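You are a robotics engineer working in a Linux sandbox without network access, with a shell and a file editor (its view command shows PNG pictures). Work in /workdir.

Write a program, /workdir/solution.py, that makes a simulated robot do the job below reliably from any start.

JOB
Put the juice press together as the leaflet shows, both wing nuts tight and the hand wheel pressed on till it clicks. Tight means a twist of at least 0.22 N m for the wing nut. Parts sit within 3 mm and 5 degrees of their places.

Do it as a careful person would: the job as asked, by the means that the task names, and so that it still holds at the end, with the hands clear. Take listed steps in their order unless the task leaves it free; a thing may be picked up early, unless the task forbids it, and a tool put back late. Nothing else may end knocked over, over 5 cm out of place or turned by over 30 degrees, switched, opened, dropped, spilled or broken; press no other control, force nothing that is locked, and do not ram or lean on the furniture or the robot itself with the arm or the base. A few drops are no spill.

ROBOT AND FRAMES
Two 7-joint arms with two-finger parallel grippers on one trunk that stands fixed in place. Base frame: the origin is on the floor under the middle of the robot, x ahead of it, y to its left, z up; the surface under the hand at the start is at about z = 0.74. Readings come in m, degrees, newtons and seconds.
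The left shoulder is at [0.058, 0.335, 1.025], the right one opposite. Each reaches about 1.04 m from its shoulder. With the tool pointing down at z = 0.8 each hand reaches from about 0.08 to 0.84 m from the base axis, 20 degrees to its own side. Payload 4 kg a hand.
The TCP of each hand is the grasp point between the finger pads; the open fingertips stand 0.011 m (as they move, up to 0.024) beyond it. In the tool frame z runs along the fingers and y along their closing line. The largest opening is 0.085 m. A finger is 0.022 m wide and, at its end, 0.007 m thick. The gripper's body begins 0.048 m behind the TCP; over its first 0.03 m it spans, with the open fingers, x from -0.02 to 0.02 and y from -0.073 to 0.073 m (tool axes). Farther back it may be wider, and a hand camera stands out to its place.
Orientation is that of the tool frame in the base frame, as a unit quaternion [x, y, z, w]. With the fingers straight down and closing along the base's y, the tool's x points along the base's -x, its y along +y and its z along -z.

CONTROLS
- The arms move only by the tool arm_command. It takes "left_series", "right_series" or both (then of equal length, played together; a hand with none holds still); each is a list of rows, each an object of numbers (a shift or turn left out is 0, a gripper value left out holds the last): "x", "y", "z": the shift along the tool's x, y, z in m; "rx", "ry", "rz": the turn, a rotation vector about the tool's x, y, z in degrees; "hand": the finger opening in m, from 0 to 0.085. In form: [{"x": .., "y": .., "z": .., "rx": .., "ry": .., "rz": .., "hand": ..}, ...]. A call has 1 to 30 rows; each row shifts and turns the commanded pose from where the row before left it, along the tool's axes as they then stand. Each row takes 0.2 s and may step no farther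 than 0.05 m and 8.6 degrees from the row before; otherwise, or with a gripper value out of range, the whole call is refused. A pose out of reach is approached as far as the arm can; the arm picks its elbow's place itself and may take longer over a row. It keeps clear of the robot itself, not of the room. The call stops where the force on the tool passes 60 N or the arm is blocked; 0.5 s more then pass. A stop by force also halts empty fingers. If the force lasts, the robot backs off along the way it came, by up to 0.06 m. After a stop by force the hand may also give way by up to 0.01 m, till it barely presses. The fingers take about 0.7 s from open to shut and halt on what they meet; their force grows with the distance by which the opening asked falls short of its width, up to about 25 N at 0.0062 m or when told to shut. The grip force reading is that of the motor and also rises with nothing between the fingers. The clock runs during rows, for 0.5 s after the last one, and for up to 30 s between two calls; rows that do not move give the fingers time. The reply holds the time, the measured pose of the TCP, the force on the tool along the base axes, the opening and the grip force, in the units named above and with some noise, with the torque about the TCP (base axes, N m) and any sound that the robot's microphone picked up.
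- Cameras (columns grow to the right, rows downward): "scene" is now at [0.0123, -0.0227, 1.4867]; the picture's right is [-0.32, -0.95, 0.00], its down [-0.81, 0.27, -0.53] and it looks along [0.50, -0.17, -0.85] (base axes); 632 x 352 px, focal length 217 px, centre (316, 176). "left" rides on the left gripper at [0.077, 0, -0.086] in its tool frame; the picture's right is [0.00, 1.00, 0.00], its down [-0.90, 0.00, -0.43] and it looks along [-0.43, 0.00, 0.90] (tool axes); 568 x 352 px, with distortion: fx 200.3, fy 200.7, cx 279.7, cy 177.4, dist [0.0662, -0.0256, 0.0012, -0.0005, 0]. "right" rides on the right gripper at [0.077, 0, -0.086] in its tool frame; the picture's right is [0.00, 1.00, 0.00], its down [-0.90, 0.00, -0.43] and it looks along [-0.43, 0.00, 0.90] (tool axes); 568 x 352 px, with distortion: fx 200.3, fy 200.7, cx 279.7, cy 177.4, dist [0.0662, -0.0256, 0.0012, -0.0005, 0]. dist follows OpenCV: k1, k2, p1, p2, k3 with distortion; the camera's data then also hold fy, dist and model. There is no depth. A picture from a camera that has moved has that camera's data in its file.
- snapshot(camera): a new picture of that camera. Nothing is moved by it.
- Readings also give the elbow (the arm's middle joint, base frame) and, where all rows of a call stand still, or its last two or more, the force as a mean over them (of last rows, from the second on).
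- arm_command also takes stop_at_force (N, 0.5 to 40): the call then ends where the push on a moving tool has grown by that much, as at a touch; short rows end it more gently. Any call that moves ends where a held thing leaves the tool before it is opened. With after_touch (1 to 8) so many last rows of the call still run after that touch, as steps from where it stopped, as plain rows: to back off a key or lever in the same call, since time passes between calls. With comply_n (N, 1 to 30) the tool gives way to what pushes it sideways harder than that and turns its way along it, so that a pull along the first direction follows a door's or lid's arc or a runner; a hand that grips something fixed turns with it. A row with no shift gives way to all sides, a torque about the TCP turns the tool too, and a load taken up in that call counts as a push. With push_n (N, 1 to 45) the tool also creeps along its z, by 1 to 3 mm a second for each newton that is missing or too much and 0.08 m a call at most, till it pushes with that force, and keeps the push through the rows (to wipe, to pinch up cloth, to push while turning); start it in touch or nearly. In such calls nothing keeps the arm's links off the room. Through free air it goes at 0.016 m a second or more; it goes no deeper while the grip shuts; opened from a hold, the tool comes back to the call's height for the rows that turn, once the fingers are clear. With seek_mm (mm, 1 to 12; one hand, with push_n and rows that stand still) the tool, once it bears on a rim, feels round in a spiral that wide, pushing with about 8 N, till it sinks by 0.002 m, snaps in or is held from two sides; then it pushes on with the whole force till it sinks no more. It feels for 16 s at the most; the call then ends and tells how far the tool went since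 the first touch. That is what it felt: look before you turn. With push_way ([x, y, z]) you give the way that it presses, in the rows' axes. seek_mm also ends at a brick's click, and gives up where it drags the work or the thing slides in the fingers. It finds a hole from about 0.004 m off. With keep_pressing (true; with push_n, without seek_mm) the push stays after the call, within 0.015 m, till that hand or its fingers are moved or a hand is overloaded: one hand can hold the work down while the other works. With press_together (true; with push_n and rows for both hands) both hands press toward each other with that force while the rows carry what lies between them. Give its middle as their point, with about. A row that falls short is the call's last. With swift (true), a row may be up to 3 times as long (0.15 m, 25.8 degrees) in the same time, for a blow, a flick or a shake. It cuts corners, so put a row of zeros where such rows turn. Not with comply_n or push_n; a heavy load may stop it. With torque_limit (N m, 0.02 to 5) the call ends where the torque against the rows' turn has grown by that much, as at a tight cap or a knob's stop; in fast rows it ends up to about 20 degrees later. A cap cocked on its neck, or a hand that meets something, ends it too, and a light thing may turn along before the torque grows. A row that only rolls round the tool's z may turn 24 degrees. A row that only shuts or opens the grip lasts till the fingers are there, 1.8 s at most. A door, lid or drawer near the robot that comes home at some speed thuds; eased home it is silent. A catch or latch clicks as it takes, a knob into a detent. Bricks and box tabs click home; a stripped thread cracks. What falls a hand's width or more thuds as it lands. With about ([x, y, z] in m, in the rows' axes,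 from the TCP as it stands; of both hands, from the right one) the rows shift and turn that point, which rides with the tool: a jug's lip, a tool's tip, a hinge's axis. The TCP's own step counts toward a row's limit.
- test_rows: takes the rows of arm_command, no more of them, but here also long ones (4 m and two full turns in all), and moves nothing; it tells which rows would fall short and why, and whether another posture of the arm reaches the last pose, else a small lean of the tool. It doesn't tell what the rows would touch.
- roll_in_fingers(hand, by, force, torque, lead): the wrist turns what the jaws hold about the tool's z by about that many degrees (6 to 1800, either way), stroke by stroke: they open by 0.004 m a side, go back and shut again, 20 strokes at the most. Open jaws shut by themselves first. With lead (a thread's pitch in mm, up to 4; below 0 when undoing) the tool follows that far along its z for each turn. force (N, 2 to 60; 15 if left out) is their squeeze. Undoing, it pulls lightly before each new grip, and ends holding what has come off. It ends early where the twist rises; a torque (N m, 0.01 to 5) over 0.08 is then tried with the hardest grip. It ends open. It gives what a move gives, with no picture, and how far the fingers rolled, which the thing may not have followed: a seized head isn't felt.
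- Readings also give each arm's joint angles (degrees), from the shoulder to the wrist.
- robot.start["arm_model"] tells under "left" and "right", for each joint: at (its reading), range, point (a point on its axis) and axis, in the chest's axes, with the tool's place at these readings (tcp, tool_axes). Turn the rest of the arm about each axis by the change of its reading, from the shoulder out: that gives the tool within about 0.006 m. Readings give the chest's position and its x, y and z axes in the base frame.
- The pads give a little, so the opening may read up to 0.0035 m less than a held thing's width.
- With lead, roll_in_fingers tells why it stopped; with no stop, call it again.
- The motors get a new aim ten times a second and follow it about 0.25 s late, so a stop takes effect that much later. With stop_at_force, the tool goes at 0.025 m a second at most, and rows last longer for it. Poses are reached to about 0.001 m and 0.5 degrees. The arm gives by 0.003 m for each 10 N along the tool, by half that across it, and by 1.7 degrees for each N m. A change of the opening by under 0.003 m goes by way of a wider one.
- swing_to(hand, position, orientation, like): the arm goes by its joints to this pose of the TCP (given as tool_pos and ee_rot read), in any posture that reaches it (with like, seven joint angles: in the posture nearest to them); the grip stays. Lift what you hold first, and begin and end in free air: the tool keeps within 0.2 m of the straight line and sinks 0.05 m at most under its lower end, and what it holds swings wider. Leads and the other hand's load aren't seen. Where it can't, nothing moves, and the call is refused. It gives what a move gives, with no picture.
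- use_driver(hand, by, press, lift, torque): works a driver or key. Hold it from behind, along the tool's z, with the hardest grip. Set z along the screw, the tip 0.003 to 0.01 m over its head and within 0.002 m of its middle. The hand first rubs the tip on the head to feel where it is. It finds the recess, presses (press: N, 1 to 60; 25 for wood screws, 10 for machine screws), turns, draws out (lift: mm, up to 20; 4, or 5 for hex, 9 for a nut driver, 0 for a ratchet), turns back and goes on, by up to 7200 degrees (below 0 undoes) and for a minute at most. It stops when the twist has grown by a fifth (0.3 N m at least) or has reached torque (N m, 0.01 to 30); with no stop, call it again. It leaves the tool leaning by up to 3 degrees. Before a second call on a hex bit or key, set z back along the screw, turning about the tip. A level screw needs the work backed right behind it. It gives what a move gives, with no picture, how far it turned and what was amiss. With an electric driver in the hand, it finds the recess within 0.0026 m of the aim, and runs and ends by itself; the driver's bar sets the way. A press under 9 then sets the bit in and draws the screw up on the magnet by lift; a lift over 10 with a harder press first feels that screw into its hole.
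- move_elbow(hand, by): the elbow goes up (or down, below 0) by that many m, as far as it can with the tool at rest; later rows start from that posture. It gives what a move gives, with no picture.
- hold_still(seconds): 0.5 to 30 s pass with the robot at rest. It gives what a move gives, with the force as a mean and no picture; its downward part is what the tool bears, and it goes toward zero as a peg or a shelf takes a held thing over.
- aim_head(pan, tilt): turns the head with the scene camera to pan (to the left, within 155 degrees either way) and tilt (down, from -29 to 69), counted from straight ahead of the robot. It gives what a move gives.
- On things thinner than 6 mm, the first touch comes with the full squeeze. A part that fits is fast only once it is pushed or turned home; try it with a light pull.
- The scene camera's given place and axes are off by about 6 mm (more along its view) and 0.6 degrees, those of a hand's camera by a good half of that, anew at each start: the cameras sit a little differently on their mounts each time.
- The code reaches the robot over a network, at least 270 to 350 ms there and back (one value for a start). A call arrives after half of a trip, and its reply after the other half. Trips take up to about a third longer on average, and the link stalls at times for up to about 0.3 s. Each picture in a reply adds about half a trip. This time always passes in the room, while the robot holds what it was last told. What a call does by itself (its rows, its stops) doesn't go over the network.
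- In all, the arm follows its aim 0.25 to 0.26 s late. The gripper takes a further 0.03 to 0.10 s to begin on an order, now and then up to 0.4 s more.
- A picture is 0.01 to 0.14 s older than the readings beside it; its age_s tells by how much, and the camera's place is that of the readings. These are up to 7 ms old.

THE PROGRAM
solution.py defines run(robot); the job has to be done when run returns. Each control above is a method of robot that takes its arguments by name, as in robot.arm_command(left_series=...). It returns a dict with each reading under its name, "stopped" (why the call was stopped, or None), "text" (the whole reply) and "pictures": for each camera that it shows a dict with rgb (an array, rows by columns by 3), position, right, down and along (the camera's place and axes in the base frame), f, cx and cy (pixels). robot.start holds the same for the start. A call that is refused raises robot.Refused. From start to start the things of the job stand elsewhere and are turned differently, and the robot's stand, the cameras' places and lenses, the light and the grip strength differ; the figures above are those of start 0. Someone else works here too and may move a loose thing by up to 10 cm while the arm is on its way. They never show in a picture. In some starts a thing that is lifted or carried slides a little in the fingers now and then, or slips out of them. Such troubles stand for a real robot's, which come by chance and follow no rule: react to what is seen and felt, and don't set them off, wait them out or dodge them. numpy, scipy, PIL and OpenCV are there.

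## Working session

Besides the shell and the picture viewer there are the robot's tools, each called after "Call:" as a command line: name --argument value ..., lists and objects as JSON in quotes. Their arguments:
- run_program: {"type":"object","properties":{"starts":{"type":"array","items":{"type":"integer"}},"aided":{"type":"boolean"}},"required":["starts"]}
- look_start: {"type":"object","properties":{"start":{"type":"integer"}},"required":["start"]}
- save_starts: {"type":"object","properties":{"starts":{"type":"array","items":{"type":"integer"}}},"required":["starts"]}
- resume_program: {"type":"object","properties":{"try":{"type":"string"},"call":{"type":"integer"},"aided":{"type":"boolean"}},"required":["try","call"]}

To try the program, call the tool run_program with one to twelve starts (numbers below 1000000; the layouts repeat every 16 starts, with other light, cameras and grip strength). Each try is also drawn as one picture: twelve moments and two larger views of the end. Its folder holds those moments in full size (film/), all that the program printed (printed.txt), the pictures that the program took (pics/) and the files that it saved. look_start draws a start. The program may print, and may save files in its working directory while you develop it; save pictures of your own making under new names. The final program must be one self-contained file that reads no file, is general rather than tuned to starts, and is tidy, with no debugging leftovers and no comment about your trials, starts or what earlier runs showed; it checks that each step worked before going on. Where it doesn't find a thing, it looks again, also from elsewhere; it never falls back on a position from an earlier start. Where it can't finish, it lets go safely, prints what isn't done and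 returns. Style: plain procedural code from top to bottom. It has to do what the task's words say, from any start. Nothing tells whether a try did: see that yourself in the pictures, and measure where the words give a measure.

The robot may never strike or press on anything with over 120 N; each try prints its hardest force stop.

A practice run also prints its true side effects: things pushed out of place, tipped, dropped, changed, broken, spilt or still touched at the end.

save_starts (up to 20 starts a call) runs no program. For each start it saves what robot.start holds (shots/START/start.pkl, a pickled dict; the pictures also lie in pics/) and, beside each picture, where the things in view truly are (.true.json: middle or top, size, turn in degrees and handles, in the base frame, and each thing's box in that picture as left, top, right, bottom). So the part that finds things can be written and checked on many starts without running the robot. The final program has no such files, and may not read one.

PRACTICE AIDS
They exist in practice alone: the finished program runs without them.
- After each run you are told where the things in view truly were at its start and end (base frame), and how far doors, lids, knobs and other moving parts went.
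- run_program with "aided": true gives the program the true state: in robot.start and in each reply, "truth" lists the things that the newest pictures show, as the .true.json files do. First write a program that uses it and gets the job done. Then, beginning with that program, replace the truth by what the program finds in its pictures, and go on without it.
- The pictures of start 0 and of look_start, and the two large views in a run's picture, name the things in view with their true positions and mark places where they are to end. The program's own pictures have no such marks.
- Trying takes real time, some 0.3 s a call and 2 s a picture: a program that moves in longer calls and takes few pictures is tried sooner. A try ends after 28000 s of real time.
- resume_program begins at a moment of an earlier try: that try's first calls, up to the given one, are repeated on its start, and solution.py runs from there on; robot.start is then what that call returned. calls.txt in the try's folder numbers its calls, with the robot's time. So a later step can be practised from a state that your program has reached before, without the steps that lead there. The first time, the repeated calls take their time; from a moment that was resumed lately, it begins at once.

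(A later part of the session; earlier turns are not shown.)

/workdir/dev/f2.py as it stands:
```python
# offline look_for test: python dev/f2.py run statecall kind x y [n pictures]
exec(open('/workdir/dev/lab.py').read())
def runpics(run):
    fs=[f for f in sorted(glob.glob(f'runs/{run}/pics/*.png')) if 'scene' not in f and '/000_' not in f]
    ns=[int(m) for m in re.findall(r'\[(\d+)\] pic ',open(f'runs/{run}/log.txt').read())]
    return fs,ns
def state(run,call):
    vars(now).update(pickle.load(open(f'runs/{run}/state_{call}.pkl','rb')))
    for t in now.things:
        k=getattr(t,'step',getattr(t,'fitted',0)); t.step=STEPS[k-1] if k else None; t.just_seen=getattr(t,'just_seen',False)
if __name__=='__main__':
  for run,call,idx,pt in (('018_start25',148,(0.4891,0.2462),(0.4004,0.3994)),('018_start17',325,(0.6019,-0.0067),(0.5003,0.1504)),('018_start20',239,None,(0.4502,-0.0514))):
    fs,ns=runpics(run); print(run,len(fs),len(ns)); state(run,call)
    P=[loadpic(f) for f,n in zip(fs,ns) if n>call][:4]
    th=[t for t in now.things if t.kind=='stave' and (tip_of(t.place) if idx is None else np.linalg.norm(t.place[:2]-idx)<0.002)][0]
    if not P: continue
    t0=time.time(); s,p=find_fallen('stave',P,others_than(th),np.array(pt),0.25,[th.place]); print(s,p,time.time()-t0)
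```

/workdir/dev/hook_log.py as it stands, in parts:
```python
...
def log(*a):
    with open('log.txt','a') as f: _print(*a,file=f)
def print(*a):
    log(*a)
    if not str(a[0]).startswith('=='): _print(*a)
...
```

```bash
cd /workdir; cat src/30_find.py; cat dev/mk.sh dev/lg.sh dev/ds.sh; ls runs 2>/dev/null | tail -3; ls
```

```text
# ---------------------------------------------------------------- finding things

def mosaic(pictures, grid):
    """The median of the pictures on a level grid: what stands at that level comes out sharp."""
    layers, shown = map(np.array, zip(*(from_above(picture, grid) for picture in pictures)))
    layers[~shown] = np.inf
    layers.sort(axis=0)
    count = shown.sum(0)[None, ..., None]
    middle = sum(np.take_along_axis(layers, np.maximum(index, 0), 0)[0] for index in ((count - 1) // 2, count // 2)) / 2
    return np.where(count[0] > 0, middle, 1).astype(np.float32)


def ramp(value, zero, one):
    return np.clip((value - zero) / (one - zero), 0, 1)


def likeness(rgb, colour):
    """How well pixels fit a colour's name, from 0 to 1."""
    red, green, blue = np.moveaxis(rgb, -1, 0)
    total = red + green + blue + 0.1
    grey = ramp((rgb.max(-1) - rgb.min(-1)) / total, 0.13, 0.07)
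    if colour == 'red':
        return ramp((red - 2 * green + blue) / total, 0.06, 0.18)
    if colour == 'yellow':
        return ramp((green - blue) / total, 0.035, 0.09) * ramp((red - green) / total, 0, 0.025)
    if colour == 'brass':
        return likeness(rgb, 'yellow') * ramp(green - blue, 0.1, 0.5)
    if colour == 'oak':
        return likeness(rgb, 'yellow') * ramp((red - blue) / total, 0.08, 0.2)
    if colour == 'dark':
        return ramp(total, 2.75, 1.75) * grey
    if colour == 'white':
        return ramp(total, 3.1, 3.55) * grey
    if colour == 'cream':
        return ramp(total + 4 * (red - blue), 3, 4.8) * grey
    return ramp(total, 1.9, 2.3) * grey


def find_table(pictures):
    """Corners of the table top."""
    grid = ground((0.6, 0), (0.55, 1.0), 0.005, TABLE)
    shown = np.any([project(picture, grid)[1] for picture in pictures], axis=0)
    grey = (shown & (likeness(mosaic(pictures, grid), 'grey') > 0.5)).astype(np.uint8)
    _, labels, stats, _ = cv2.connectedComponentsWithStats(cv2.morphologyEx(grey, cv2.MORPH_OPEN, np.ones((5, 5))))
    top = grid[labels == 1 + stats[1:, cv2.CC_STAT_AREA].argmax()]
    return cv2.convexHull(top[:, :2].astype(np.float32))[:, 0]


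def painted(outlines, corner, cell, size):
    """A mask of outlines on a grid that begins at this corner."""
    mask = np.zeros(size, np.uint8)
    for points in outlines:
        solid = cv2.contourArea(points.astype(np.float32), oriented=True) > 0
        cv2.fillPoly(mask, [((points - corner)[:, ::-1] / cell * 16).round().astype(np.int32)], int(solid), shift=4)
    return mask


def spots(kind, pictures, known, centre, reach, floor):
    """Places, off the known things, where the pictures have this kind of thing's patch of colour; the best first."""
    shape = SHAPES[kind]
    size = max(np.linalg.norm(outline(solid), axis=1).max() for solid in shape.patch)
    cell = float(np.clip(size / 16, 0.0015, 0.004))
    grid = ground(centre, np.add(reach, size), cell, floor + shape.level)
    image = likeness(mosaic(pictures, grid), shape.colour)
    taken = [placed(outline(solid), thing.place) for thing in known for solid in SHAPES[thing.kind].bulk
             if thing.place[3] + solid[5] < floor + 0.065 and thing.place[3] + solid[6] > floor]
    table = painted([now.table], grid[0, 0, :2], cell, image.shape)
    free = table > painted(taken, grid[0, 0, :2], cell, image.shape)
    backdrop = np.maximum(image, 1 - cv2.erode(table, np.ones((3, 3))))
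    band = int(np.clip(0.6 * size, 0.007, 0.02) / cell)
    half = int(size / cell) + band + 1
    boxy = any(solid[2] for solid in shape.patch)
    best, yaws = np.zeros((2, *image.shape))
    for yaw in range(0, shape.period, 4) if boxy else [0]:
        inside, unsure = (painted([placed(outline(solid), (0, 0, yaw)) for solid in solids], -half * cell, cell,
                                  (2 * half + 1,) * 2) for solids in (shape.patch, shape.others if boxy else []))
        near, far = (cv2.dilate(inside, cv2.getStructuringElement(cv2.MORPH_ELLIPSE, (2 * n + 1,) * 2)) for n in (1, band))
        around = far > near | unsure
        score = (cv2.filter2D(image, -1, inside / inside.sum()) - cv2.filter2D(backdrop, -1, around / around.sum())) * free
        yaws[score > best] = yaw
        best = np.maximum(best, score)
    peaks = (best == cv2.dilate(best, np.ones((half | 1,) * 2))) & (best > 0.08)
    return sorted(((score, standing(point, yaw, floor)) for score, point, yaw in zip(best[peaks], grid[peaks], yaws[peaks])),
                  key=lambda spot: -spot[0])


def resampled(loop, spacing):
    """Evenly spaced points round a closed line."""
    loop = np.vstack([loop, loop[:1]])
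    way = np.r_[0, np.cumsum(np.linalg.norm(np.diff(loop, axis=0), axis=1))]
    stops = np.linspace(0, way[-1], max(int(way[-1] / spacing), 12), endpoint=False)
    return np.stack([np.interp(stops, way, column) for column in loop.T], 1)


def contour(solid, eye, spacing):
    """The line round a solid as an eye sees it; of a hole, the foot of its far side and the top of its near side."""
    if solid[4] < 0:
        corners = outline(solid)
        return resampled(np.c_[corners, np.where(((corners - solid[:2]) * (eye[:2] - corners)).sum(1) < 0, *solid[5:])], spacing)
    corners = corners_of(solid)
    sight = corners.mean(0) - eye
    across = np.cross([1, 1e-3, 0], sight)
    flat = (corners - eye) @ np.c_[np.cross(sight, across), across, sight]
    return resampled(corners[cv2.convexHull(np.float32(flat[:, :2] / flat[:, 2:]), returnPoints=False)[:, 0]], spacing)


def silhouette(picture, shape, place):
    """Points of a thing's outline against its background, with their pixels and outward normals."""
    eye = (camera_of(picture)[0] - place[[0, 1, 3]]) @ attitude(place)
    spacing = 2 * np.linalg.norm(picture.position - [*place[:2], place[3]]) / picture.fx
    cover = np.zeros(picture.rgb.shape[:2], np.uint8)
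    found = []
    for solid in shape.seen + shape.others:
        points = contour(solid, eye, spacing)
        pixels, shown = visible(picture, in_room(points, place))
        cv2.fillPoly(cover, [np.clip(pixels, -2000, 2000).round().astype(np.int32)], int(solid[4] >= 0))
        if solid in shape.seen:
            normal = (np.roll(pixels, -1, 0) - np.roll(pixels, 1, 0))[:, ::-1] * [-1, 1]
            found.append(np.c_[points, pixels, normal / (np.linalg.norm(normal, axis=1)[:, None] + 1e-9)][shown])
    found = np.vstack(found)
    found = found[at(cover, found[:, 3:5] + 2.2 * found[:, 5:]) == 0]
    return found[:, :3], found[:, 3:5], found[:, 5:]


def edges(picture, shape, place, reach):
    """For each point of the outline the strongest edge nearby: its pixel, weight and distance.
    Against a thing of like colour any change of brightness counts."""
    points, pixels, normal = silhouette(picture, shape, place)
    steps = np.arange(-reach - 1.5, reach + 1.6, 0.5)
    probes = pixels[:, None] + steps[:, None] * normal[:, None]
    on_its_like = at(picture.alike, pixels + 3 * normal)[:, None]
    drops = []
    for tint in TINTS[shape.tint] + (TINTS['any'][:2] if on_its_like.any() else []):
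        if tint not in picture.tinted:
            picture.tinted[tint] = cv2.GaussianBlur(picture.rgb @ np.float32(tint), None, 0.7)
        profile = map_coordinates(picture.tinted[tint], [probes[..., 1], probes[..., 0]], order=1, mode='nearest')
        drops.append((profile[:, :-4] - profile[:, 4:]) * (tint in TINTS[shape.tint] or on_its_like))
    drop, steps = np.max(drops, axis=0), steps[2:-2]
    best = 1 + (drop * np.exp(-0.5 * (steps / reach) ** 2))[:, 1:-1].argmax(1)
    before, peak, after = (drop[np.arange(len(best)), best + k] for k in (-1, 0, 1))
    offset = steps[best] + 0.5 * np.clip(0.5 * (after - before) / np.maximum(2 * peak - before - after, 1e-6), -1, 1)
    return Record(picture=picture, points=points, pixels=pixels + offset[:, None] * normal, normal=normal,
                  weight=ramp(peak, 0.015, 0.08), offset=offset)


def misfit(match, place, mount=None):
    return ((project(match.picture, in_room(match.points, place), mount)[0] - match.pixels) * match.normal).sum(1)


def agreement(pictures, shape, place, reach=2):
    """The share of the outline that lies on an edge of the pictures."""
    matches = [edges(picture, shape, place, reach) for picture in pictures]
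    hits = np.concatenate([match.weight * ramp(abs(match.offset) / reach, 0.9, 0.3) for match in matches])
    return hits.sum() / (len(hits) + 3)


def colouring(pictures, shape, place):
    """How well the pictures have the thing's colour just within the outline of its patch, also where no known thing
    accounts for it."""
    values = [(0, 0)]
    for picture in pictures:
        _, pixels, normal = silhouette(picture, Record(seen=shape.patch, others=[]), place)
        inside = pixels - 2 * normal
        like = likeness(at(picture.rgb, inside), shape.colour)
        values.extend(zip(like, like * (1 - at(picture.alike, inside))))
    share, fresh_share = np.mean(values, axis=0)
    return ramp(share, 0.15, 0.55) * ramp(fresh_share, -0.06, 0.06)


def fit(pictures, shape, place, reaches=(5, 3, 2), free=3):
    """Change the first so many numbers of a place until the thing's outline lies on the edges in the pictures."""
    scale = np.diag([0.001, 0.001, 1, 0.001, 1, 1])[:free]
    for reach in reaches:
        matches = [edges(picture, shape, place, reach) for picture in pictures]

        def errors(change):
            return np.concatenate([match.weight * misfit(match, place + change @ scale) for match in matches]
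                                  + [0.03 * change])

        place = place + least_squares(errors, np.zeros(len(scale)), loss='cauchy', f_scale=0.25 * reach,
                                      max_nfev=6).x @ scale
    return place


def showing(pictures, point, count=6):
    """The nearest of the pictures that show a point and its close surroundings."""
    points = point + 0.02 * np.r_[np.eye(3), -np.eye(3)[:2]]
    return sorted((picture for picture in pictures if project(picture, points)[1].all()),
                  key=lambda picture: np.linalg.norm(picture.position - points[2]))[:count]


def matched(kind, pictures, place):
    """The place of a loose thing that stands about here, turned any way."""
    shape = SHAPES[kind]
    for reach in (5, 3):
        turns = [place + [0, 0, yaw, 0, 0, 0] for yaw in range(0, shape.period or 1, 4 if kind == 'press head' else 12)]
        place = max(turns, key=lambda turned: agreement(pictures[:3], shape, turned, reach + 1))
        place = fit(pictures, shape, place, (reach, reach - 1))
    return place


def find(kind, pictures, known, centre, reach):
    """The place where both colour and outline fit this kind of thing best, and how well, from 0 to 1."""
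    best, pictures = (0, None), usable(pictures, kind)
    for colour_score, place in spots(kind, pictures, known, centre, reach, TABLE)[:8]:
        near = showing(pictures, place[[0, 1, 3]])
        if near and np.sqrt(colour_score) > best[0]:
            place = matched(kind, near, place)
            score = np.sqrt(colour_score) * agreement(near, SHAPES[kind], place)
            if score > best[0] and all(np.linalg.norm(thing.place[:2] - place[:2]) > 0.016 for thing in known):
                best = score, place
    return best


def guesses(kind, pictures, known, centre, reach):
    """For the best spots of a fallen thing's colour, at any level, groups of places in which it may lie there."""
    for floor in TABLE + np.array([0, 0.012, 0.03, 0.045, 0.128]):
        found = spots(kind, pictures, known, centre, reach, floor)[:8 if floor == TABLE else 2]
        for (_, spot), tip in product(found, [(0, 0), *LYING[kind]]):
            yield [tipped(kind, spot, yaw, tip) for yaw in range(0, 360 if any(tip) else SHAPES[kind].period or 1, 15)]


def summits(values, grid, count):
    """The points of a grid at the highest peaks of its values."""
    values = gaussian_filter(values, 0.8)
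    peaks = (values == maximum_filter(values, 5)) & (values > 0.5)
    return grid[peaks][values[peaks].argsort()[::-1][:count]]


def stave_guesses(pictures, centre, reach):
    """Groups of places in which a stave would fill space that the pictures show as wood of no known thing,
    or would lie between the rows of the rack."""
    cell = 0.005
    grid = np.stack([ground(centre, reach, cell, z) for z in TABLE + np.arange(-0.007, 0.17, cell)], 2)
    votes = np.zeros(grid.shape[:3])
    for picture in pictures:
        pixels, shown = visible(picture, grid)
        votes += shown * at(likeness(picture.rgb, 'oak') * (2 - picture.alike) - 1, pixels)
    votes[..., :2] = -len(pictures)
    tips = np.array([tip for tip in product(range(-90, 91, 9), repeat=2) if np.hypot(*tip) < 95])
    lengthwise = Rotation.from_rotvec(np.pad(tips, ((0, 0), (0, 1))), degrees=True).apply(UP)
    bars = []
    for seed in summits(np.maximum(votes, -1), grid, 30):
        points = seed + np.arange(-0.095, 0.096, cell)[:, None, None] * lengthwise
        along = map_coordinates(votes, np.moveaxis(points - grid[0, 0, 0], -1, 0) / cell, order=1, cval=-len(pictures))
        sums = np.array([along[first:first + 20].sum(0) for first in range(20)])
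        first, index = np.unravel_index(sums.argmax(), sums.shape)
        bars.append((sums.max(), points[first, index] - cell / 2 * lengthwise[index], tips[index]))
    for _, foot, tip in sorted(bars, key=lambda bar: -bar[0])[:10]:
        yield [np.array([*foot[:2], yaw, foot[2], *placed(tip, (0, 0, -yaw))]) for yaw in range(0, 180, 15)]
    for foot in summits(np.maximum(votes[..., 4:23].sum(2), -5), grid[:, :, 4], 6):
        yield [standing(foot[:2] + aside, yaw, TABLE + BOARD_TOP) for yaw in range(0, 180, 20)
               for aside in product((-0.005, 0, 0.005), repeat=2)]
    for x, (tip, yaw) in product((-0.05, 0, 0.05), (((90, 0), 90), ((0, 90), 0))):
        spots_across = [standing(placed((x, y), now.rack.place), 0, TABLE + BOARD_TOP) for y in (-0.012, -0.004, 0.004, 0.012)]
        yield [tipped('stave', spot, now.rack.place[2] + yaw + turn, tip) for spot in spots_across for turn in range(-16, 17, 8)]


def laid_down(place):
    """The nearest place in which a stave rests on the table: on edge, flat or on end."""
    frame = attitude(place)
    tip, level_axis, yaw = [((0, 90), 2, 0), ((90, 0), 2, 90), ((0, 0), 0, 0)][abs(frame[2]).argmax()]
    return tipped('stave', standing(middle_of('stave', place), 0, TABLE), bearing(frame[:, level_axis]) + yaw, tip)


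def refined(kind, shape, pictures, start):
    """Fitted places near a start, each with the trust that it earns: most where the thing rests on a level floor."""
    free = fit(pictures, shape, start, (7, 5, 3, 2), 6)
    yield 0.85, free
    if tuple(start[4:]) in [(0, 0), *LYING[kind]]:
        yield 1, fit(pictures, shape, start, (4, 2))
    if kind == 'stave':
        yield 1, fit(pictures, shape, laid_down(free), (4, 2))
        slid = [np.insert(in_room(slide * UP, free), [2, 3, 3], free[[2, 4, 5]]) for slide in np.arange(-0.03, 0.031, 0.003)]
        yield 0.85, fit(pictures, shape, max(slid, key=lambda place: agreement(pictures, shape, place, 3)), (4, 2), 6)


def support(kind, place, known):
    """How well a thing would rest here, from 0 to 1: not in the air, not sunk in, not in the place of its like."""
    if any(np.linalg.norm((middle_of(kind, thing.place) - middle_of(kind, place)) * [1, 1, 0.3]) < 0.015
           for thing in known if thing.kind == kind):
        return 0
    points, axis = hull_of(kind, place), in_room(np.linspace(0, top_of(kind) * UP, 11), place)
    room, lowest = room_round(points, pillars(known)).min(), points[:, 2].min() - TABLE
    sunk = np.mean(room_round(axis, pillars(thing for thing in known if thing.kind in ('rack', 'stave'))) < 0.002)
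    return ramp(min(room, lowest), 0.012, 0.004) * ramp(lowest, -0.008, -0.003) * ramp(sunk, 0.55, 0.3)


def find_fallen(kind, pictures, known, centre, reach, likely):
    """Like find, for a thing that may lie any way and on top of others, or stand at one of some likely places."""
    shape = SHAPES.get('fallen ' + kind, SHAPES[kind])
    rough, pictures = [], usable(pictures, kind)
    mark(pictures, known, kind)
    groups = stave_guesses(pictures, centre, reach) if kind == 'stave' else guesses(kind, pictures, known, centre, reach)
    for places in chain(([place] for place in likely), groups):
        near = showing(pictures, middle_of(kind, places[0]))
        if len(near) > 1:
            for place in sorted(places, key=lambda place: -agreement(near[:4], shape, place, 5))[:2]:
                place = fit(near[:4], shape, place, (7, 4))
                rough.append((agreement(near, shape, place, 3) * (0.3 + colouring(near, shape, place))
                              * (1 + support(kind, place, known)), place))
    best, tried = (0, None), []
    for _, start in sorted(rough, key=lambda one: -one[0]):
        middle = middle_of(kind, start)
        if len(tried) == 24 or sum(np.linalg.norm(other - middle) < 0.025 for other in tried) > 5:
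            continue
        tried.append(middle)
        for trust, place in refined(kind, shape, showing(pictures, middle, 8) or pictures, start):
            seen = showing(pictures, middle_of(kind, place), 8)
            if seen:
                score = (trust * ramp(len(seen), -1, 3) * agreement(seen, shape, place) * colouring(seen, shape, place)
                         * support(kind, place, known))
                best = max(best, (score, place), key=lambda one: one[0])
    return best


def calibrate(pictures, fixtures):
    """Fit the places of the fixed things and the mounts of both hand cameras to all the pictures at once."""
    units = np.array([0.001, 0.001, 0.001, 0.1, 0.1, 0.1, 0.001, 0.001])
    for reach in (8, 5, 3, 2, 2):
        matches = [(index, edges(picture, shape, thing.place, reach))
                   for index, (thing, shape) in enumerate(fixtures) for picture in pictures]

        def unpacked(values):
            mounts = dict(zip(HANDS, values[:16].reshape(2, 8) * units))
            return mounts, [thing.place + np.r_[change * [0.001, 0.001, 0.1], 0, 0, 0]
                            for (thing, _), change in zip(fixtures, values[16:].reshape(-1, 3))]

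        def errors(values):
            mounts, places = unpacked(values)
            return np.concatenate([match.weight * misfit(match, places[index], mounts[match.picture.hand])
                                   for index, match in matches] + [0.15 * values[:16]])

        start = np.concatenate([now.mount[hand] / units for hand in HANDS] + [np.zeros(3 * len(fixtures))])
        now.mount, places = unpacked(least_squares(errors, start, loss='cauchy', f_scale=0.2 * reach, max_nfev=6).x)
        for (thing, _), place in zip(fixtures, places):
            thing.place = place
#!/bin/bash
# extras only act in aided runs
cd /workdir; { cat src/*.py dev/hook_log.py dev/hook_main.py
if [ $# -gt 0 ]; then echo "_EXTRA=r'''"; cat "$@"; echo "'''"; cat <<'X'
_plain=run
def run(robot):
    if 'truth' in robot.start: exec(_EXTRA,globals())
    _plain(robot)
X
fi; } > solution.py; python -c "import ast;ast.parse(open('solution.py').read())"; for f in "$@"; do python -c "import ast;ast.parse(open('$f').read())"; done
#!/bin/bash
# lg.sh run from to width
awk -v a=$2 -v b=${3:-99999} '{ if (match($0,/\[[0-9]+\]/) && RSTART<6) n=substr($0,RSTART+1,RLENGTH-2)+0; if (n>=a && n<=b) print }' runs/$1/log.txt | grep -v '^ *File\|^    [a-z~(_]\|^     ' | sed "s/ q\[[^]]*\]//; s/'stop_at_force'/sf/; s/'torque_limit'/tl/; s/the torque grew by the amount asked/TORQ/; s/it sank and bears again, or is held from two sides/SANK/; s/  */ /g" | { if [ -z "$T" ]; then sed 's/ T\[[^]]*\]//'; else cat; fi; } | cut -c1-${4:-200}
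#!/bin/bash
# ds.sh run : one line per event of a drop test
grep -h '^==\|dropped\|TRUE\|# found\|# plan\|TROUBLE\|MISSING\|^look_for\|left the tool' /workdir/runs/$1/log.txt | python3 -c "
import sys,re
for l in sys.stdin:
    n=lambda s:[float(x) for x in re.findall(r'-?\d+\.?\d*(?:e-?\d+)?',s)]
    if l.startswith('=='): print('\n'+l.split()[1],end=' ')
    elif 'dropped' in l: v=n(l); print(f'DROP{v[0]:.0f}/{v[1]:.0f}',end=' ')
    elif 'left the tool' in l: print('(lost)',end=' ')
    elif l.startswith('look_for'): print('L'+l.split('[')[1].split(']')[0],end='')
    elif '# found' in l: v=n(l); print(f'(tip{(v[4]**2+v[5]**2)**.5:.0f} z{(v[3]-.74)*1000:.0f})',end=' ')
    elif 'TRUE' in l: v=n(l.split('err')[1]); c=n(l.split('TRUE')[1]); print(f'T[{c[0]:.3f},{c[1]:.3f},{c[2]:.3f}]e{sum(x*x for x in v)**.5:.0f}',end=' ')
    elif '# plan' in l: print('>'+re.search(r'(left|right) cost',l)[1][0]+('p' if 'span 0 ' in l else 'r' if 'to None' in l else 'd'),end=' ')
    else: print(l.strip(),end=' ')
print()
" | grep -v '^\[[0-9]*\] >.d $' | grep -v '^$'
033_start109
033_start110
033_start111
clean_020.py
data
dev
pics
runs
shots
solution.py
src
src_021
src_026
src_027
src_030
src_before_fallen
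start0
```

```bash
cd /workdir; dev/lg.sh 033_start104 335 375 170 | grep -av ' pic \|view>' | head -70; echo ======; dev/ds.sh 033_start108 | cut -c1-400 | head -30
```

```text
 [335] t928.4 go>travel l 559.3 100.8 1131.9 y180.0 l-22.3 s-0.1 F[0.1,0.0,0.3] w85.5 
 [337] t931.8 go>travel l 359.9 99.7 1129.8 y180.0 l-22.1 s0.1 F[0.1,-0.1,-0.2] w85.5 
 # find_fallen ('stave', 0.26, array([ 0.4983, -0.0097, 90.7084, 0.764 , 0. , 90. ]), array([0.4976, 0.0403, 0.764 ]))
 [339] t950.4 go>travel l 464.2 16.8 910.4 y33.1 l17.8 s0.0 F[-0.5,0.8,0.1] w85.5 
 [341] t955.3 go>travel l 518.1 7.0 910.6 y123.0 l17.9 s-0.1 F[0.2,0.7,0.5] w85.5 
 [343] t959.5 go>travel l 529.2 61.9 910.0 y213.4 l18.1 s-0.1 F[-1.2,-0.2,0.2] w85.5 
 [345] t963.3 go>travel l 475.8 72.3 910.0 y303.4 l18.3 s-0.2 F[-0.3,0.3,-0.2] w85.5 
 # find_fallen ('stave', 0.2, array([ 0.4988, -0.0092, 92.0975, 0.764 , 0. , 90. ]), array([0.497 , 0.0408, 0.764 ]))
 # MISSING [ 0.4702 -0.1483 180.0407 0.768 0. 0. ]
 # TRUE [0.509, -0.02, 0.801] [0.024, 0.01, 0.1] 13 err [ -38.8 -128.3 17. ]
 # TRUE [0.441, 0.07, 0.802] [0.024, 0.01, 0.1] 8 err [ 29.2 -218.3 16. ]
 # TRUE [0.456, 0.07, 0.801] [0.024, 0.01, 0.1] 13 err [ 14.2 -218.3 17. ]
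 # TRUE [0.523, -0.008, 0.802] [0.024, 0.01, 0.1] 8 err [ -52.8 -140.3 16. ]
 # plan stave left cost 0.10 span 0.024 from [ 0.5048 -0.0289 0.1137 0.7433 -2.2927 11.7227] to None pick [ 0.5191 -0.0261 0.8269 89.8751 0. ] put 2.3746729702334037
 [347] t985.2 go>travel l 518.3 -26.3 892.8 y89.8 l-0.1 s0.1 F[-0.3,0.2,0.1] w35.3 
 [348] t986.2 go>travel l 518.5 -25.9 887.0 y89.8 l-0.0 s0.2 F[-0.3,0.3,-0.7] w35.3 
 [349] t987.6 pick_up>reach_dow l 518.9 -27.3 873.9 y89.8 l-0.1 s0.1 F[-0.9,-0.2,0.3] w35.3 {sf: 5} 
 [350] t988.7 lower>centre l 518.1 -25.8 873.3 y89.8 l-0.1 s0.1 F[0.2,-0.5,-0.3] w35.3 {sf: 5} 
 [351] t991.5 g>lower l 518.5 -24.4 827.1 y89.8 l-0.0 s0.2 F[0.5,-0.6,0.1] w35.3 {sf: 4} 
 # lower gap 0.2 off [-0.1 1.5]
 [352] t997.3 pick_up>set_finge l 517.8 -24.7 828.2 y90.2 l-0.1 s0.1 F[-2.4,-1.4,2.7] w21.3 
 [353] t998.6 pick_up>slide_out l 518.1 -24.6 828.2 y90.2 l-0.1 s0.1 F[-0.3,-0.9,-1.0] w21.3 
 [354] t1000.0 pick_up>slide_out l 512.8 -35.7 828.4 y89.8 l-0.0 s0.2 F[-0.2,0.0,1.0] w21.3 {sf: 12} 
 [355] t1001.0 move_part>pick_up l 512.4 -35.6 848.5 y89.8 l-0.2 s-0.0 F[-0.7,0.2,-3.5] w21.3 
 [356] t1005.2 go>travel l 601.7 3.6 851.3 y149.9 l2.3 s0.0 F[-0.4,-0.1,-2.2] w21.3 
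 [357] t1006.2 lower>centre l 602.0 3.9 846.2 y150.1 l2.4 s0.0 F[0.3,-0.3,-1.6] w21.3 {sf: 5} 
 [358] t1008.1 g>lower l 603.0 3.4 830.1 y150.1 l2.3 s0.0 F[-0.2,0.0,-0.3] w21.3 {sf: 3} row 1: TOUCH 
 # lower gap 4.1 off [ 0.8 -0. ]
 [359] t1009.4 let_go>set_finge l 603.0 3.4 830.2 y150.1 l2.3 s0.0 F[-0.2,-0.1,-0.1] w35.0 
 [360] t1010.8 put_aside>let_go l 602.4 3.7 883.7 y150.1 l2.3 s0.0 F[-1.1,0.4,0.8] w35.0 
look_for stave [360] t1011 [ 0.6009 -0. 0.7955]
 [361] t1014.4 go>travel l 479.6 80.6 999.7 y79.7 l0.1 s0.1 F[-0.4,0.5,0.2] w85.4 
 [363] t1017.8 go>travel l 425.5 122.7 999.9 y149.8 l-20.1 s0.2 F[0.0,0.6,-0.1] w85.4 
 [365] t1021.6 go>travel l 486.8 97.6 999.8 y229.9 l-0.3 s-0.0 F[-0.2,0.6,0.0] w85.4 
 [367] t1026.5 go>travel l 298.0 500.1 1121.0 y210.3 l-0.2 s0.1 F[0.1,0.3,0.8] w85.4 
 [368] t1032.2 go>travel r 595.1 -18.3 912.1 y77.0 l18.1 s-0.1 F[0.2,-1.2,1.0] w85.4 
 [370] t1036.1 go>travel r 591.9 -19.7 910.7 y166.9 l17.7 s0.2 F[0.1,-0.3,-0.9] w85.4 
 [372] t1040.1 go>travel r 579.2 0.8 911.1 y256.8 l17.8 s0.0 F[0.0,0.0,-0.3] w85.4 
 [374] t1044.7 go>travel r 582.6 5.3 910.0 y346.7 l18.1 s-0.1 F[-0.5,-0.1,0.8] w85.4 
 # find_fallen ('stave', 0.95, array([ 0.3883, 0.2418, 51.6001, 0.745 , 90. , 0. ]), array([0.4275, 0.2107, 0.745 ]))
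======
[177] >rd DROP22/30 (lost) L190(tip0 z0) T[0.359,-0.291,0.798]e1 >rd L227(tip0 z0) T[0.347,-0.100,0.798]e0 >rd L252(tip0 z0) T[0.348,-0.100,0.798]e1 >rd L277(tip0 z0) T[0.349,-0.100,0.798]e1 >rd L302(tip0 z0) T[0.348,-0.101,0.798]e0 >rd L328(tip0 z0) T[0.350,-0.099,0.798]e1 >rd L354(tip0 z0) T[0.349,-0.099,0.798]e1 >rd L379(tip0 z0) T[0.350,-0.098,0.798]e1 >rd L405(tip0 z0) T[0.347,-0.101,0.798]e1
```

```bash
cd /workdir; dev/lg.sh 033_start108 176 232 170 | grep -av ' pic \|view>' | head -70; ls runs/033_start108 runs/033_start108/film | head -40
```

```text
 [176] t360.2 go>travel r 484.2 -256.1 985.3 y287.1 l-16.1 s0.1 F[-0.1,-0.4,0.4] w85.0 
 # off_place hoop [0.6 0.9] TRUTH [[0.47, -0.209, 0.864]]
== [177] t360 press head [0 0]
 # plan press head right cost 0.33 span 0.026 from [ 0.5089 -0.5241 84.5483 0.74 0. 0. ] to [ 0.4704 -0.2089 90.0854 0.84 0. 0. ] pick [ 0.5089 -0.5241 0.8319 84.5483 0. 
 [178] t367.4 go>travel r 508.5 -522.9 892.1 y84.5 l0.1 s0.1 F[-0.6,-1.5,0.4] w85.0 
 # find ('press head', 0.68, array([ 0.5082, -0.5243, 84.5325, 0.74 , 0. , 0. ]))
 [180] t369.6 pick_up>set_finge r 508.5 -522.3 891.2 y84.6 l0.1 s0.1 F[-0.4,0.7,0.5] w44.9 
 [181] t370.8 pick_up>reach_dow r 507.2 -523.2 885.8 y84.6 l0.1 s0.1 F[-0.4,-0.5,0.3] w44.9 {sf: 5} 
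 [182] t373.8 g>lower r 507.3 -522.9 831.8 y84.6 l0.1 s0.1 F[-0.4,0.1,0.6] w44.9 {sf: 4} 
 # lower gap -0.1 off [-0.4 0.8]
 [183] t375.2 pick_up>set_finge r 507.7 -523.2 832.1 y84.6 l0.0 s0.0 F[1.7,-0.4,-0.4] w25.7 
 [184] t376.7 move_part>pick_up r 507.9 -522.2 852.6 y84.6 l0.1 s0.1 F[0.2,0.0,-6.0] w25.7 
 [185] t382.9 go>travel r 497.8 -222.9 984.3 y248.9 l-0.4 s0.7 F[2.4,0.1,4.9] w34.2 
 [186] t384.2 travel>set_finge r 497.6 -222.7 986.2 y248.9 l-0.1 s0.8 F[2.5,-0.4,8.1] w24.8 
 # dropped at row 22 of 30 [ 0.5249 -0.2356 0.9807 227.2743 0.0178]
 [187] t389.2 go>travel r 301.0 -550.8 1121.6 y150.0 l0.1 s-0.1 F[0.1,0.5,-6.0] w24.8 
 [188] t390.8 go>swing r 299.9 -550.4 1120.7 y150.0 l0.0 s-0.1 F[0.5,-0.4,-5.7] w24.8 
 [189] t395.9 go>travel r 434.6 -241.3 982.1 y253.5 l-0.0 s0.0 F[0.5,-0.4,-0.6] w0.1 row 21: the held thing left the tool 
 [190] t397.4 bring>move_part r 432.7 -242.0 1041.7 y253.3 l-0.1 s0.1 F[-0.2,-0.2,0.2] w0.1 
look_for press head [190] t397 [ 0.4332 -0.2426 0.76 ]
 [191] t403.9 go>travel r 380.6 -330.2 1000.4 y58.7 l18.1 s0.4 F[0.9,-0.6,-0.1] w85.0 
 [193] t408.1 go>travel r 522.6 -295.8 1001.2 y149.0 l18.1 s0.2 F[0.0,-0.5,0.5] w85.0 
 [195] t412.0 go>travel r 486.7 -153.4 998.7 y239.0 l18.1 s0.1 F[-0.5,-0.4,0.6] w85.0 
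 [197] t415.9 go>travel r 344.5 -189.0 1000.7 y328.6 l18.4 s0.1 F[0.4,-0.4,-0.7] w85.0 
 # find_fallen ('press head', 0.71, array([ 0.3593, -0.2899, 82.5355, 0.7403, 0.0801, -0.0285]), array([ 0.3594, -0.29 , 0.7983]))
 [199] t434.7 go>travel r 340.6 -342.2 999.7 y105.2 l18.1 s0.2 F[0.5,0.8,-0.5] w85.0 
 [200] t436.4 go>travel r 339.1 -363.5 999.8 y75.5 l18.0 s-0.1 F[-0.1,-0.6,-0.2] w85.0 
 [202] t440.2 go>travel r 433.4 -307.7 999.9 y165.6 l17.9 s0.3 F[-0.8,0.5,0.2] w85.0 
 [204] t444.0 go>travel r 378.4 -214.8 999.2 y255.3 l18.0 s0.0 F[0.2,0.2,0.2] w85.0 
 [206] t448.2 go>travel r 283.3 -270.8 1000.0 y345.5 l18.2 s0.2 F[0.3,0.2,0.3] w85.0 
 # find_fallen ('press head', 0.84, array([ 0.3594, -0.2901, 82.5155, 0.74 , 0. , 0. ]), array([ 0.3594, -0.2901, 0.798 ]))
 # found [ 0.3594 -0.2901 82.5155 0.74 0. 0. ]
 # TRUE [0.359, -0.291, 0.798] [0.256, 0.099, 0.116] 0 err [0.4 0.9 0. ]
 # plan press head right cost 0.35 span 0.026 from [ 0.3594 -0.2901 82.5155 0.74 0. 0. ] to [ 0.4704 -0.2089 90.0854 0.84 0. 0. ] pick [ 0.3594 -0.2901 0.8319 262.5155 0.
 [208] t479.1 go>travel r 359.4 -289.9 892.3 y262.5 l0.3 s-0.3 F[0.2,0.7,0.3] w85.0 
 # find ('press head', 0.59, array([ 0.3597, -0.2906, 82.5766, 0.74 , 0. , 0. ]))
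 [210] t481.4 pick_up>set_finge r 359.1 -289.9 892.6 y262.7 l0.3 s-0.1 F[0.4,-0.5,-0.4] w45.3 
 [211] t482.5 pick_up>reach_dow r 358.7 -290.1 886.8 y262.7 l0.3 s-0.1 F[0.5,0.3,-1.2] w45.3 {sf: 5} 
 [212] t485.6 g>lower r 359.9 -289.3 830.5 y262.7 l0.3 s-0.1 F[0.1,0.5,-0.1] w45.3 {sf: 4} 
 # lower gap -1.4 off [0.7 0.7]
 [213] t487.1 pick_up>set_finge r 359.8 -289.2 830.6 y262.8 l-0.1 s-0.1 F[-0.6,-0.1,0.8] w26.2 
 [214] t488.4 pick_up>slide_out r 359.4 -290.2 830.8 y262.7 l-0.1 s-0.1 F[-0.3,-0.3,-4.7] w26.2 
 [215] t489.6 pick_up>slide_out r 350.4 -290.1 831.3 y262.7 l-0.1 s-0.1 F[1.4,-0.6,-5.9] w26.2 {sf: 12} 
 [216] t490.7 move_part>pick_up r 349.6 -289.5 852.4 y262.7 l0.0 s-0.2 F[0.2,-0.1,-6.1] w26.2 
 [217] t493.6 go>travel r 471.5 -207.7 981.2 y269.9 l-0.2 s-0.0 F[-0.8,0.7,-5.9] w26.2 
 [218] t495.2 lower>centre r 470.5 -208.2 974.7 y269.8 l-0.2 s0.5 F[0.6,-0.5,-3.0] w26.2 {sf: 5} row 1: TOUCH 
 # lower gap 44.1 off [ 1.4 -0.6]
 [219] t512.7 g>feel_in r 471.1 -210.6 974.1 y269.0 l-0.3 s0.8 F[-0.8,0.9,2.8] w26.2 {'push_n': 8, 'seek_mm': 3} 
 # feel_in gap 43.5 off [ 2.5 -2.8]
 [220] t514.4 go>travel r 469.9 -209.2 978.3 y270.9 l0.2 s-0.8 F[0.2,1.0,-5.4] w26.2 
 [221] t515.8 lower>centre r 470.3 -207.9 975.3 y270.9 l0.2 s-0.7 F[0.6,-0.3,-4.1] w26.2 {sf: 5} row 1: TOUCH 
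 # lower gap 44.7 off [-0.7 -1. ]
 [222] t533.3 g>feel_in r 473.5 -201.6 974.7 y271.0 l0.5 s-0.2 F[0.2,-0.9,2.5] w26.2 {'push_n': 8, 'seek_mm': 6} 
 # feel_in gap 44.1 off [3.4 4.9]
 [223] t537.1 go>travel r 347.0 -100.3 855.8 y210.3 l0.4 s-0.3 F[-0.3,0.6,-5.8] w26.2 
 [224] t538.1 lower>centre r 350.2 -98.9 851.9 y210.3 l0.4 s-0.3 F[-0.4,0.2,-5.6] w26.2 {sf: 5} 
 [225] t540.2 g>lower r 349.2 -99.5 830.8 y210.3 l0.4 s-0.3 F[-0.5,0.2,-5.3] w26.2 {sf: 3} row 1: TOUCH 
 # lower gap -1.1 off [-0.3 -0.1]
 [226] t541.5 let_go>set_finge r 349.4 -99.2 832.0 y210.3 l0.4 s-0.3 F[0.6,-0.3,-0.2] w45.5 
 [227] t542.8 put_aside>let_go r 349.3 -99.2 893.1 y210.3 l0.3 s-0.3 F[-0.1,0.1,0.2] w45.5 
look_for press head [227] t543 [ 0.3494 -0.1 0.7946]
 [228] t547.7 go>travel r 341.5 -178.7 997.6 y83.7 l18.0 s0.3 F[-0.5,-0.8,0.5] w85.2 
 [230] t552.0 go>travel r 428.7 -107.8 999.7 y173.8 l17.9 s0.2 F[0.1,0.1,-0.1] w85.2 
 [232] t556.1 go>travel r 357.2 -19.3 1000.7 y263.7 l18.1 s-0.2 F[-0.7,-0.3,-0.6] w85.2 
runs/033_start108:
calls.txt
film
film.png
log.txt
pics
printed.txt
solution.py
state_103.pkl
state_116.pkl
state_131.pkl
state_143.pkl
state_159.pkl
state_177.pkl
state_190.pkl
state_227.pkl
state_252.pkl
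state_277.pkl
state_302.pkl
state_328.pkl
state_354.pkl
state_379.pkl
state_405.pkl
state_430.pkl
state_50.pkl
state_86.pkl

runs/033_start108/film:
00_0s.png
01_39s.png
02_91s.png
03_151s.png
04_214s.png
05_303s.png
06_513s.png
07_721s.png
08_964s.png
09_1129s.png
10_1321s.png
11_1509s.png
```

```bash
cd /workdir; cat dev/h1.py | head -60; cat dev/r3.py; ls runs/033_start108/pics | sed -n 30,60p | tr '\n' ' '; cat runs/033_start108/printed.txt | tail -20
```

```text
__name__='x'
exec(open('/workdir/dev/f2.py').read())
CASES=[('026_start33',378,(0.686,0.107,0.802)),('026_start24',379,(0.441,0.029,0.802)),('026_start41',107,(0.498,0.085,0.802)),('026_start22',92,(0.626,-0.072,0.802)),
('026_start26',282,(0.589,-0.023,0.788)),('026_start5',271,(0.651,0.059,0.808)),('026_start23',99,(0.486,-0.057,0.757)),('026_start20',172,(0.556,-0.215,0.786)),('026_start24',144,(0.466,-0.227,0.791))]
def crop(p,pt,r=60,s=2.0,places=(),shape=None):
    (u,v),ok=project(p,np.array(pt))
    im=cv2.resize(cv2.getRectSubPix(show(p.rgb),(2*r,2*r),(float(u),float(v))),None,fx=s,fy=s,interpolation=cv2.INTER_CUBIC)
    cv2.circle(im,(int(r*s),int(r*s)),3,(0,0,255),1)
    for place,col in zip(places,((0,255,0),(255,0,0),(255,0,255))):
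        _,px,n=silhouette(p,shape or SHAPES['stave'],place)
        for q,m in zip(px,n):
            a=(q-[u,v]+r)*s; cv2.line(im,tuple(a.astype(int)),tuple((a+m*2).astype(int)),col,1)
    return im
def casepics(run,call,n=7):
    fs,ns=runpics(run); state(run,call)
    return [loadpic(f) for f,k in zip(fs,ns) if k>call][:n]
exec(open('/workdir/dev/h1.py').read())
run='032_start103'; fs,ns=runpics(run); state(run,296)
th=[t for t in now.things if t.kind=='stave' and tip_of(t.place)][0]
P=[loadpic(f) for f,k in zip(fs,ns) if 234<k<285]
P=showing(P,middle_of('stave',th.place),8)
tile([crop(p,middle_of('stave',th.place),70,2.2,[th.place]) for p in P],4)
state(run,611)
for t in loose_parts('stave'): print(t.place, middle_of('stave',t.place), in_room(0.1*UP,t.place))
print(now.rack.place)
035_left.png 038_left.json 038_left.png 040_left.json 040_left.png 043_left.json 043_left.png 045_left.json 045_left.png 049_right.json 049_right.png 052_right.json 052_right.png 054_right.json 054_right.png 057_right.json 057_right.png 059_right.json 059_right.png 062_right.json 062_right.png 064_right.json 064_right.png 067_right.json 067_right.png 084_right.json 084_right.png 086_right.json 086_right.png 105_right.json 105_right.png mode 2
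```

View /workdir/runs/033_start108/film/06_513s.png

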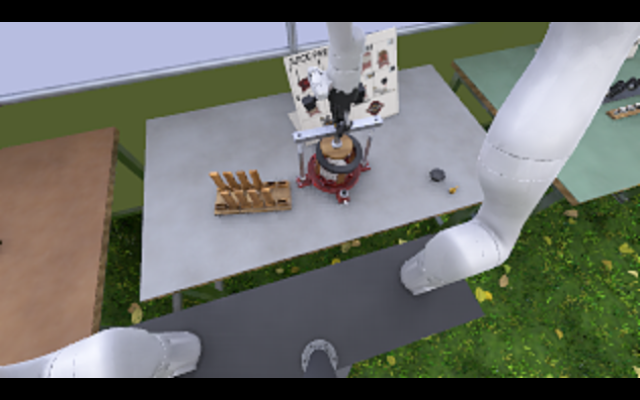

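```bash
cd /workdir; python3 - <<'E'
import re,glob
import numpy as np
rows=[]
for f in sorted(glob.glob('runs/0[23]*/log.txt')):
    kind=None
    for l in open(f,errors='ignore'):
        m=re.search(r'# plan (.*?) (left|right) cost.*span ([\d.]+)',l)
        if m: kind=(m[1],'None' in l)
        if 'move_part>pick_up' in l and kind and kind[0]=='stave':
            m=re.search(r'F\[([^]]*)\]',l)
            if m: rows.append((float(m[1].split(',')[2]),f,kind[1],l[:12]))
z=np.array([r[0] for r in rows]); print(len(z),z.mean(),z.std())
for r in sorted(rows)[:14]: print(r)
E
awk 'length>125 {print FILENAME": "FNR": "length}' src/*.py | wc -l;  awk 'length>120 {print FILENAME": "FNR": "length}' src/*.py | wc -l; cat dev/ed.py; cat dev/hook_main.py | head -70
```

```text
790 -0.3639240506329114 0.5932765012116369
(-3.5, 'runs/033_start104/log.txt', True, '  [355] t100')
(-2.4, 'runs/027_start5/log.txt', False, '  [201] t543')
(-1.9, 'runs/020_start36/log.txt', False, '  [121] t244')
(-1.9, 'runs/027_start22/log.txt', False, '  [228] t605')
(-1.9, 'runs/031_start106/log.txt', False, '  [137] t332')
(-1.8, 'runs/020_start22/log.txt', False, '  [238] t526')
(-1.8, 'runs/021_start33/log.txt', False, '  [122] t276')
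(-1.8, 'runs/033_start111/log.txt', False, '  [125] t274')
(-1.7, 'runs/021_start24/log.txt', False, '  [131] t286')
(-1.7, 'runs/021_start41/log.txt', False, '  [153] t353')
(-1.7, 'runs/027_start19/log.txt', False, '  [291] t768')
(-1.7, 'runs/027_start5/log.txt', False, '  [568] t179')
(-1.7, 'runs/030_start111/log.txt', True, '  [238] t574')
(-1.7, 'runs/032_start101/log.txt', False, '  [248] t558')
13
38
def sub(f,a,b,n=1):
    s=open(f).read(); assert s.count(a)>=1,(f,a); assert n==0 or s.count(a)==n,(f,a,s.count(a)); open(f,'w').write(s.replace(a,b))
def between(f,a,b,new):
    s=open(f).read(); i=s.index(a); j=s.index(b,i) if b else len(s); open(f,'w').write(s[:i]+new+s[j:])
H,S,P,F,L,K,W=['/workdir/src/'+n+'.py' for n in '10_head 15_shapes 20_pictures 30_find 40_plan 50_look 60_work'.split()]

import traceback
def _wrap(name,show):
    f=globals()[name]
    def g(*a,**k):
        r=f(*a,**k); log('   #',name,show(r,*a)); return r
    globals()[name]=g
_wrap('plan',lambda w,*a: w and f'{w.thing.kind} {w.hand} cost {w.cost:.2f} span {w.grip.span} from {w.thing.place} to {w.target} pick {w.pick} put {getattr(w,"put",getattr(w,"lean",getattr(w,"step",0)))}')
_wrap('find',lambda r,*a:(a[0],round(float(r[0]),2),r[1]))
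_wrap('lower',lambda r,h,p,g,*a:f'gap {r*1000:.1f} off {np.round((where(h,p)-g)[:2]*1000,1)}')
_wrap('feel_in',lambda r,w,*a:f'gap {r*1000:.1f} off {np.round((where(w.hand,w.point)[:2]-w.target[:2])*1000,1)}')
_wrap('calibrate',lambda r,*a:(now.mount,now.base.place,now.rack.place))
_wrap('find_fallen',lambda r,*a:(a[0],round(float(r[0]),2),r[1],r[1] is not None and middle_of(a[0],r[1])))
def _true(kind):
    return [t['centre'] for t in getattr(now.robot,'last_truth',[]) if kind in t['name']]
_wrap('off_place',lambda r,h,t:f'{t.kind} {np.round(r*1000,1)} TRUTH {_true(t.kind)}')
_lf=look_for
def look_for(thing,point,likely):
    log(f'look_for {thing.kind} [{now.robot.n}] t{now.reply["time"]:.0f}',point); _save(); r=_lf(thing,point,likely); log('   # found' if r else '   # MISSING',thing.place); return r
def _save():
    pickle.dump(dict({k:v for k,v in vars(now).items() if k not in('robot','reply')},things=[Record(**dict(vars(t),way=getattr(t,'way',None) and Record(**dict(vars(t.way),thing=None)),step=t.step and 1+[s is t.step for s in STEPS].index(True))) for t in now.things]),open(f'state_{now.robot.n}.pkl','wb'))
_fit=fit_part
def fit_part(*a,**k):
    _save(); print(f'== [{now.robot.n}] t{now.reply["time"]:.0f}',a[0].kind,np.round(a[0].point,3)); return _fit(*a,**k)
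_run=run
def run(robot):
    try: _run(_Spy(robot))
    except Exception: print(traceback.format_exc()[-500:])
```

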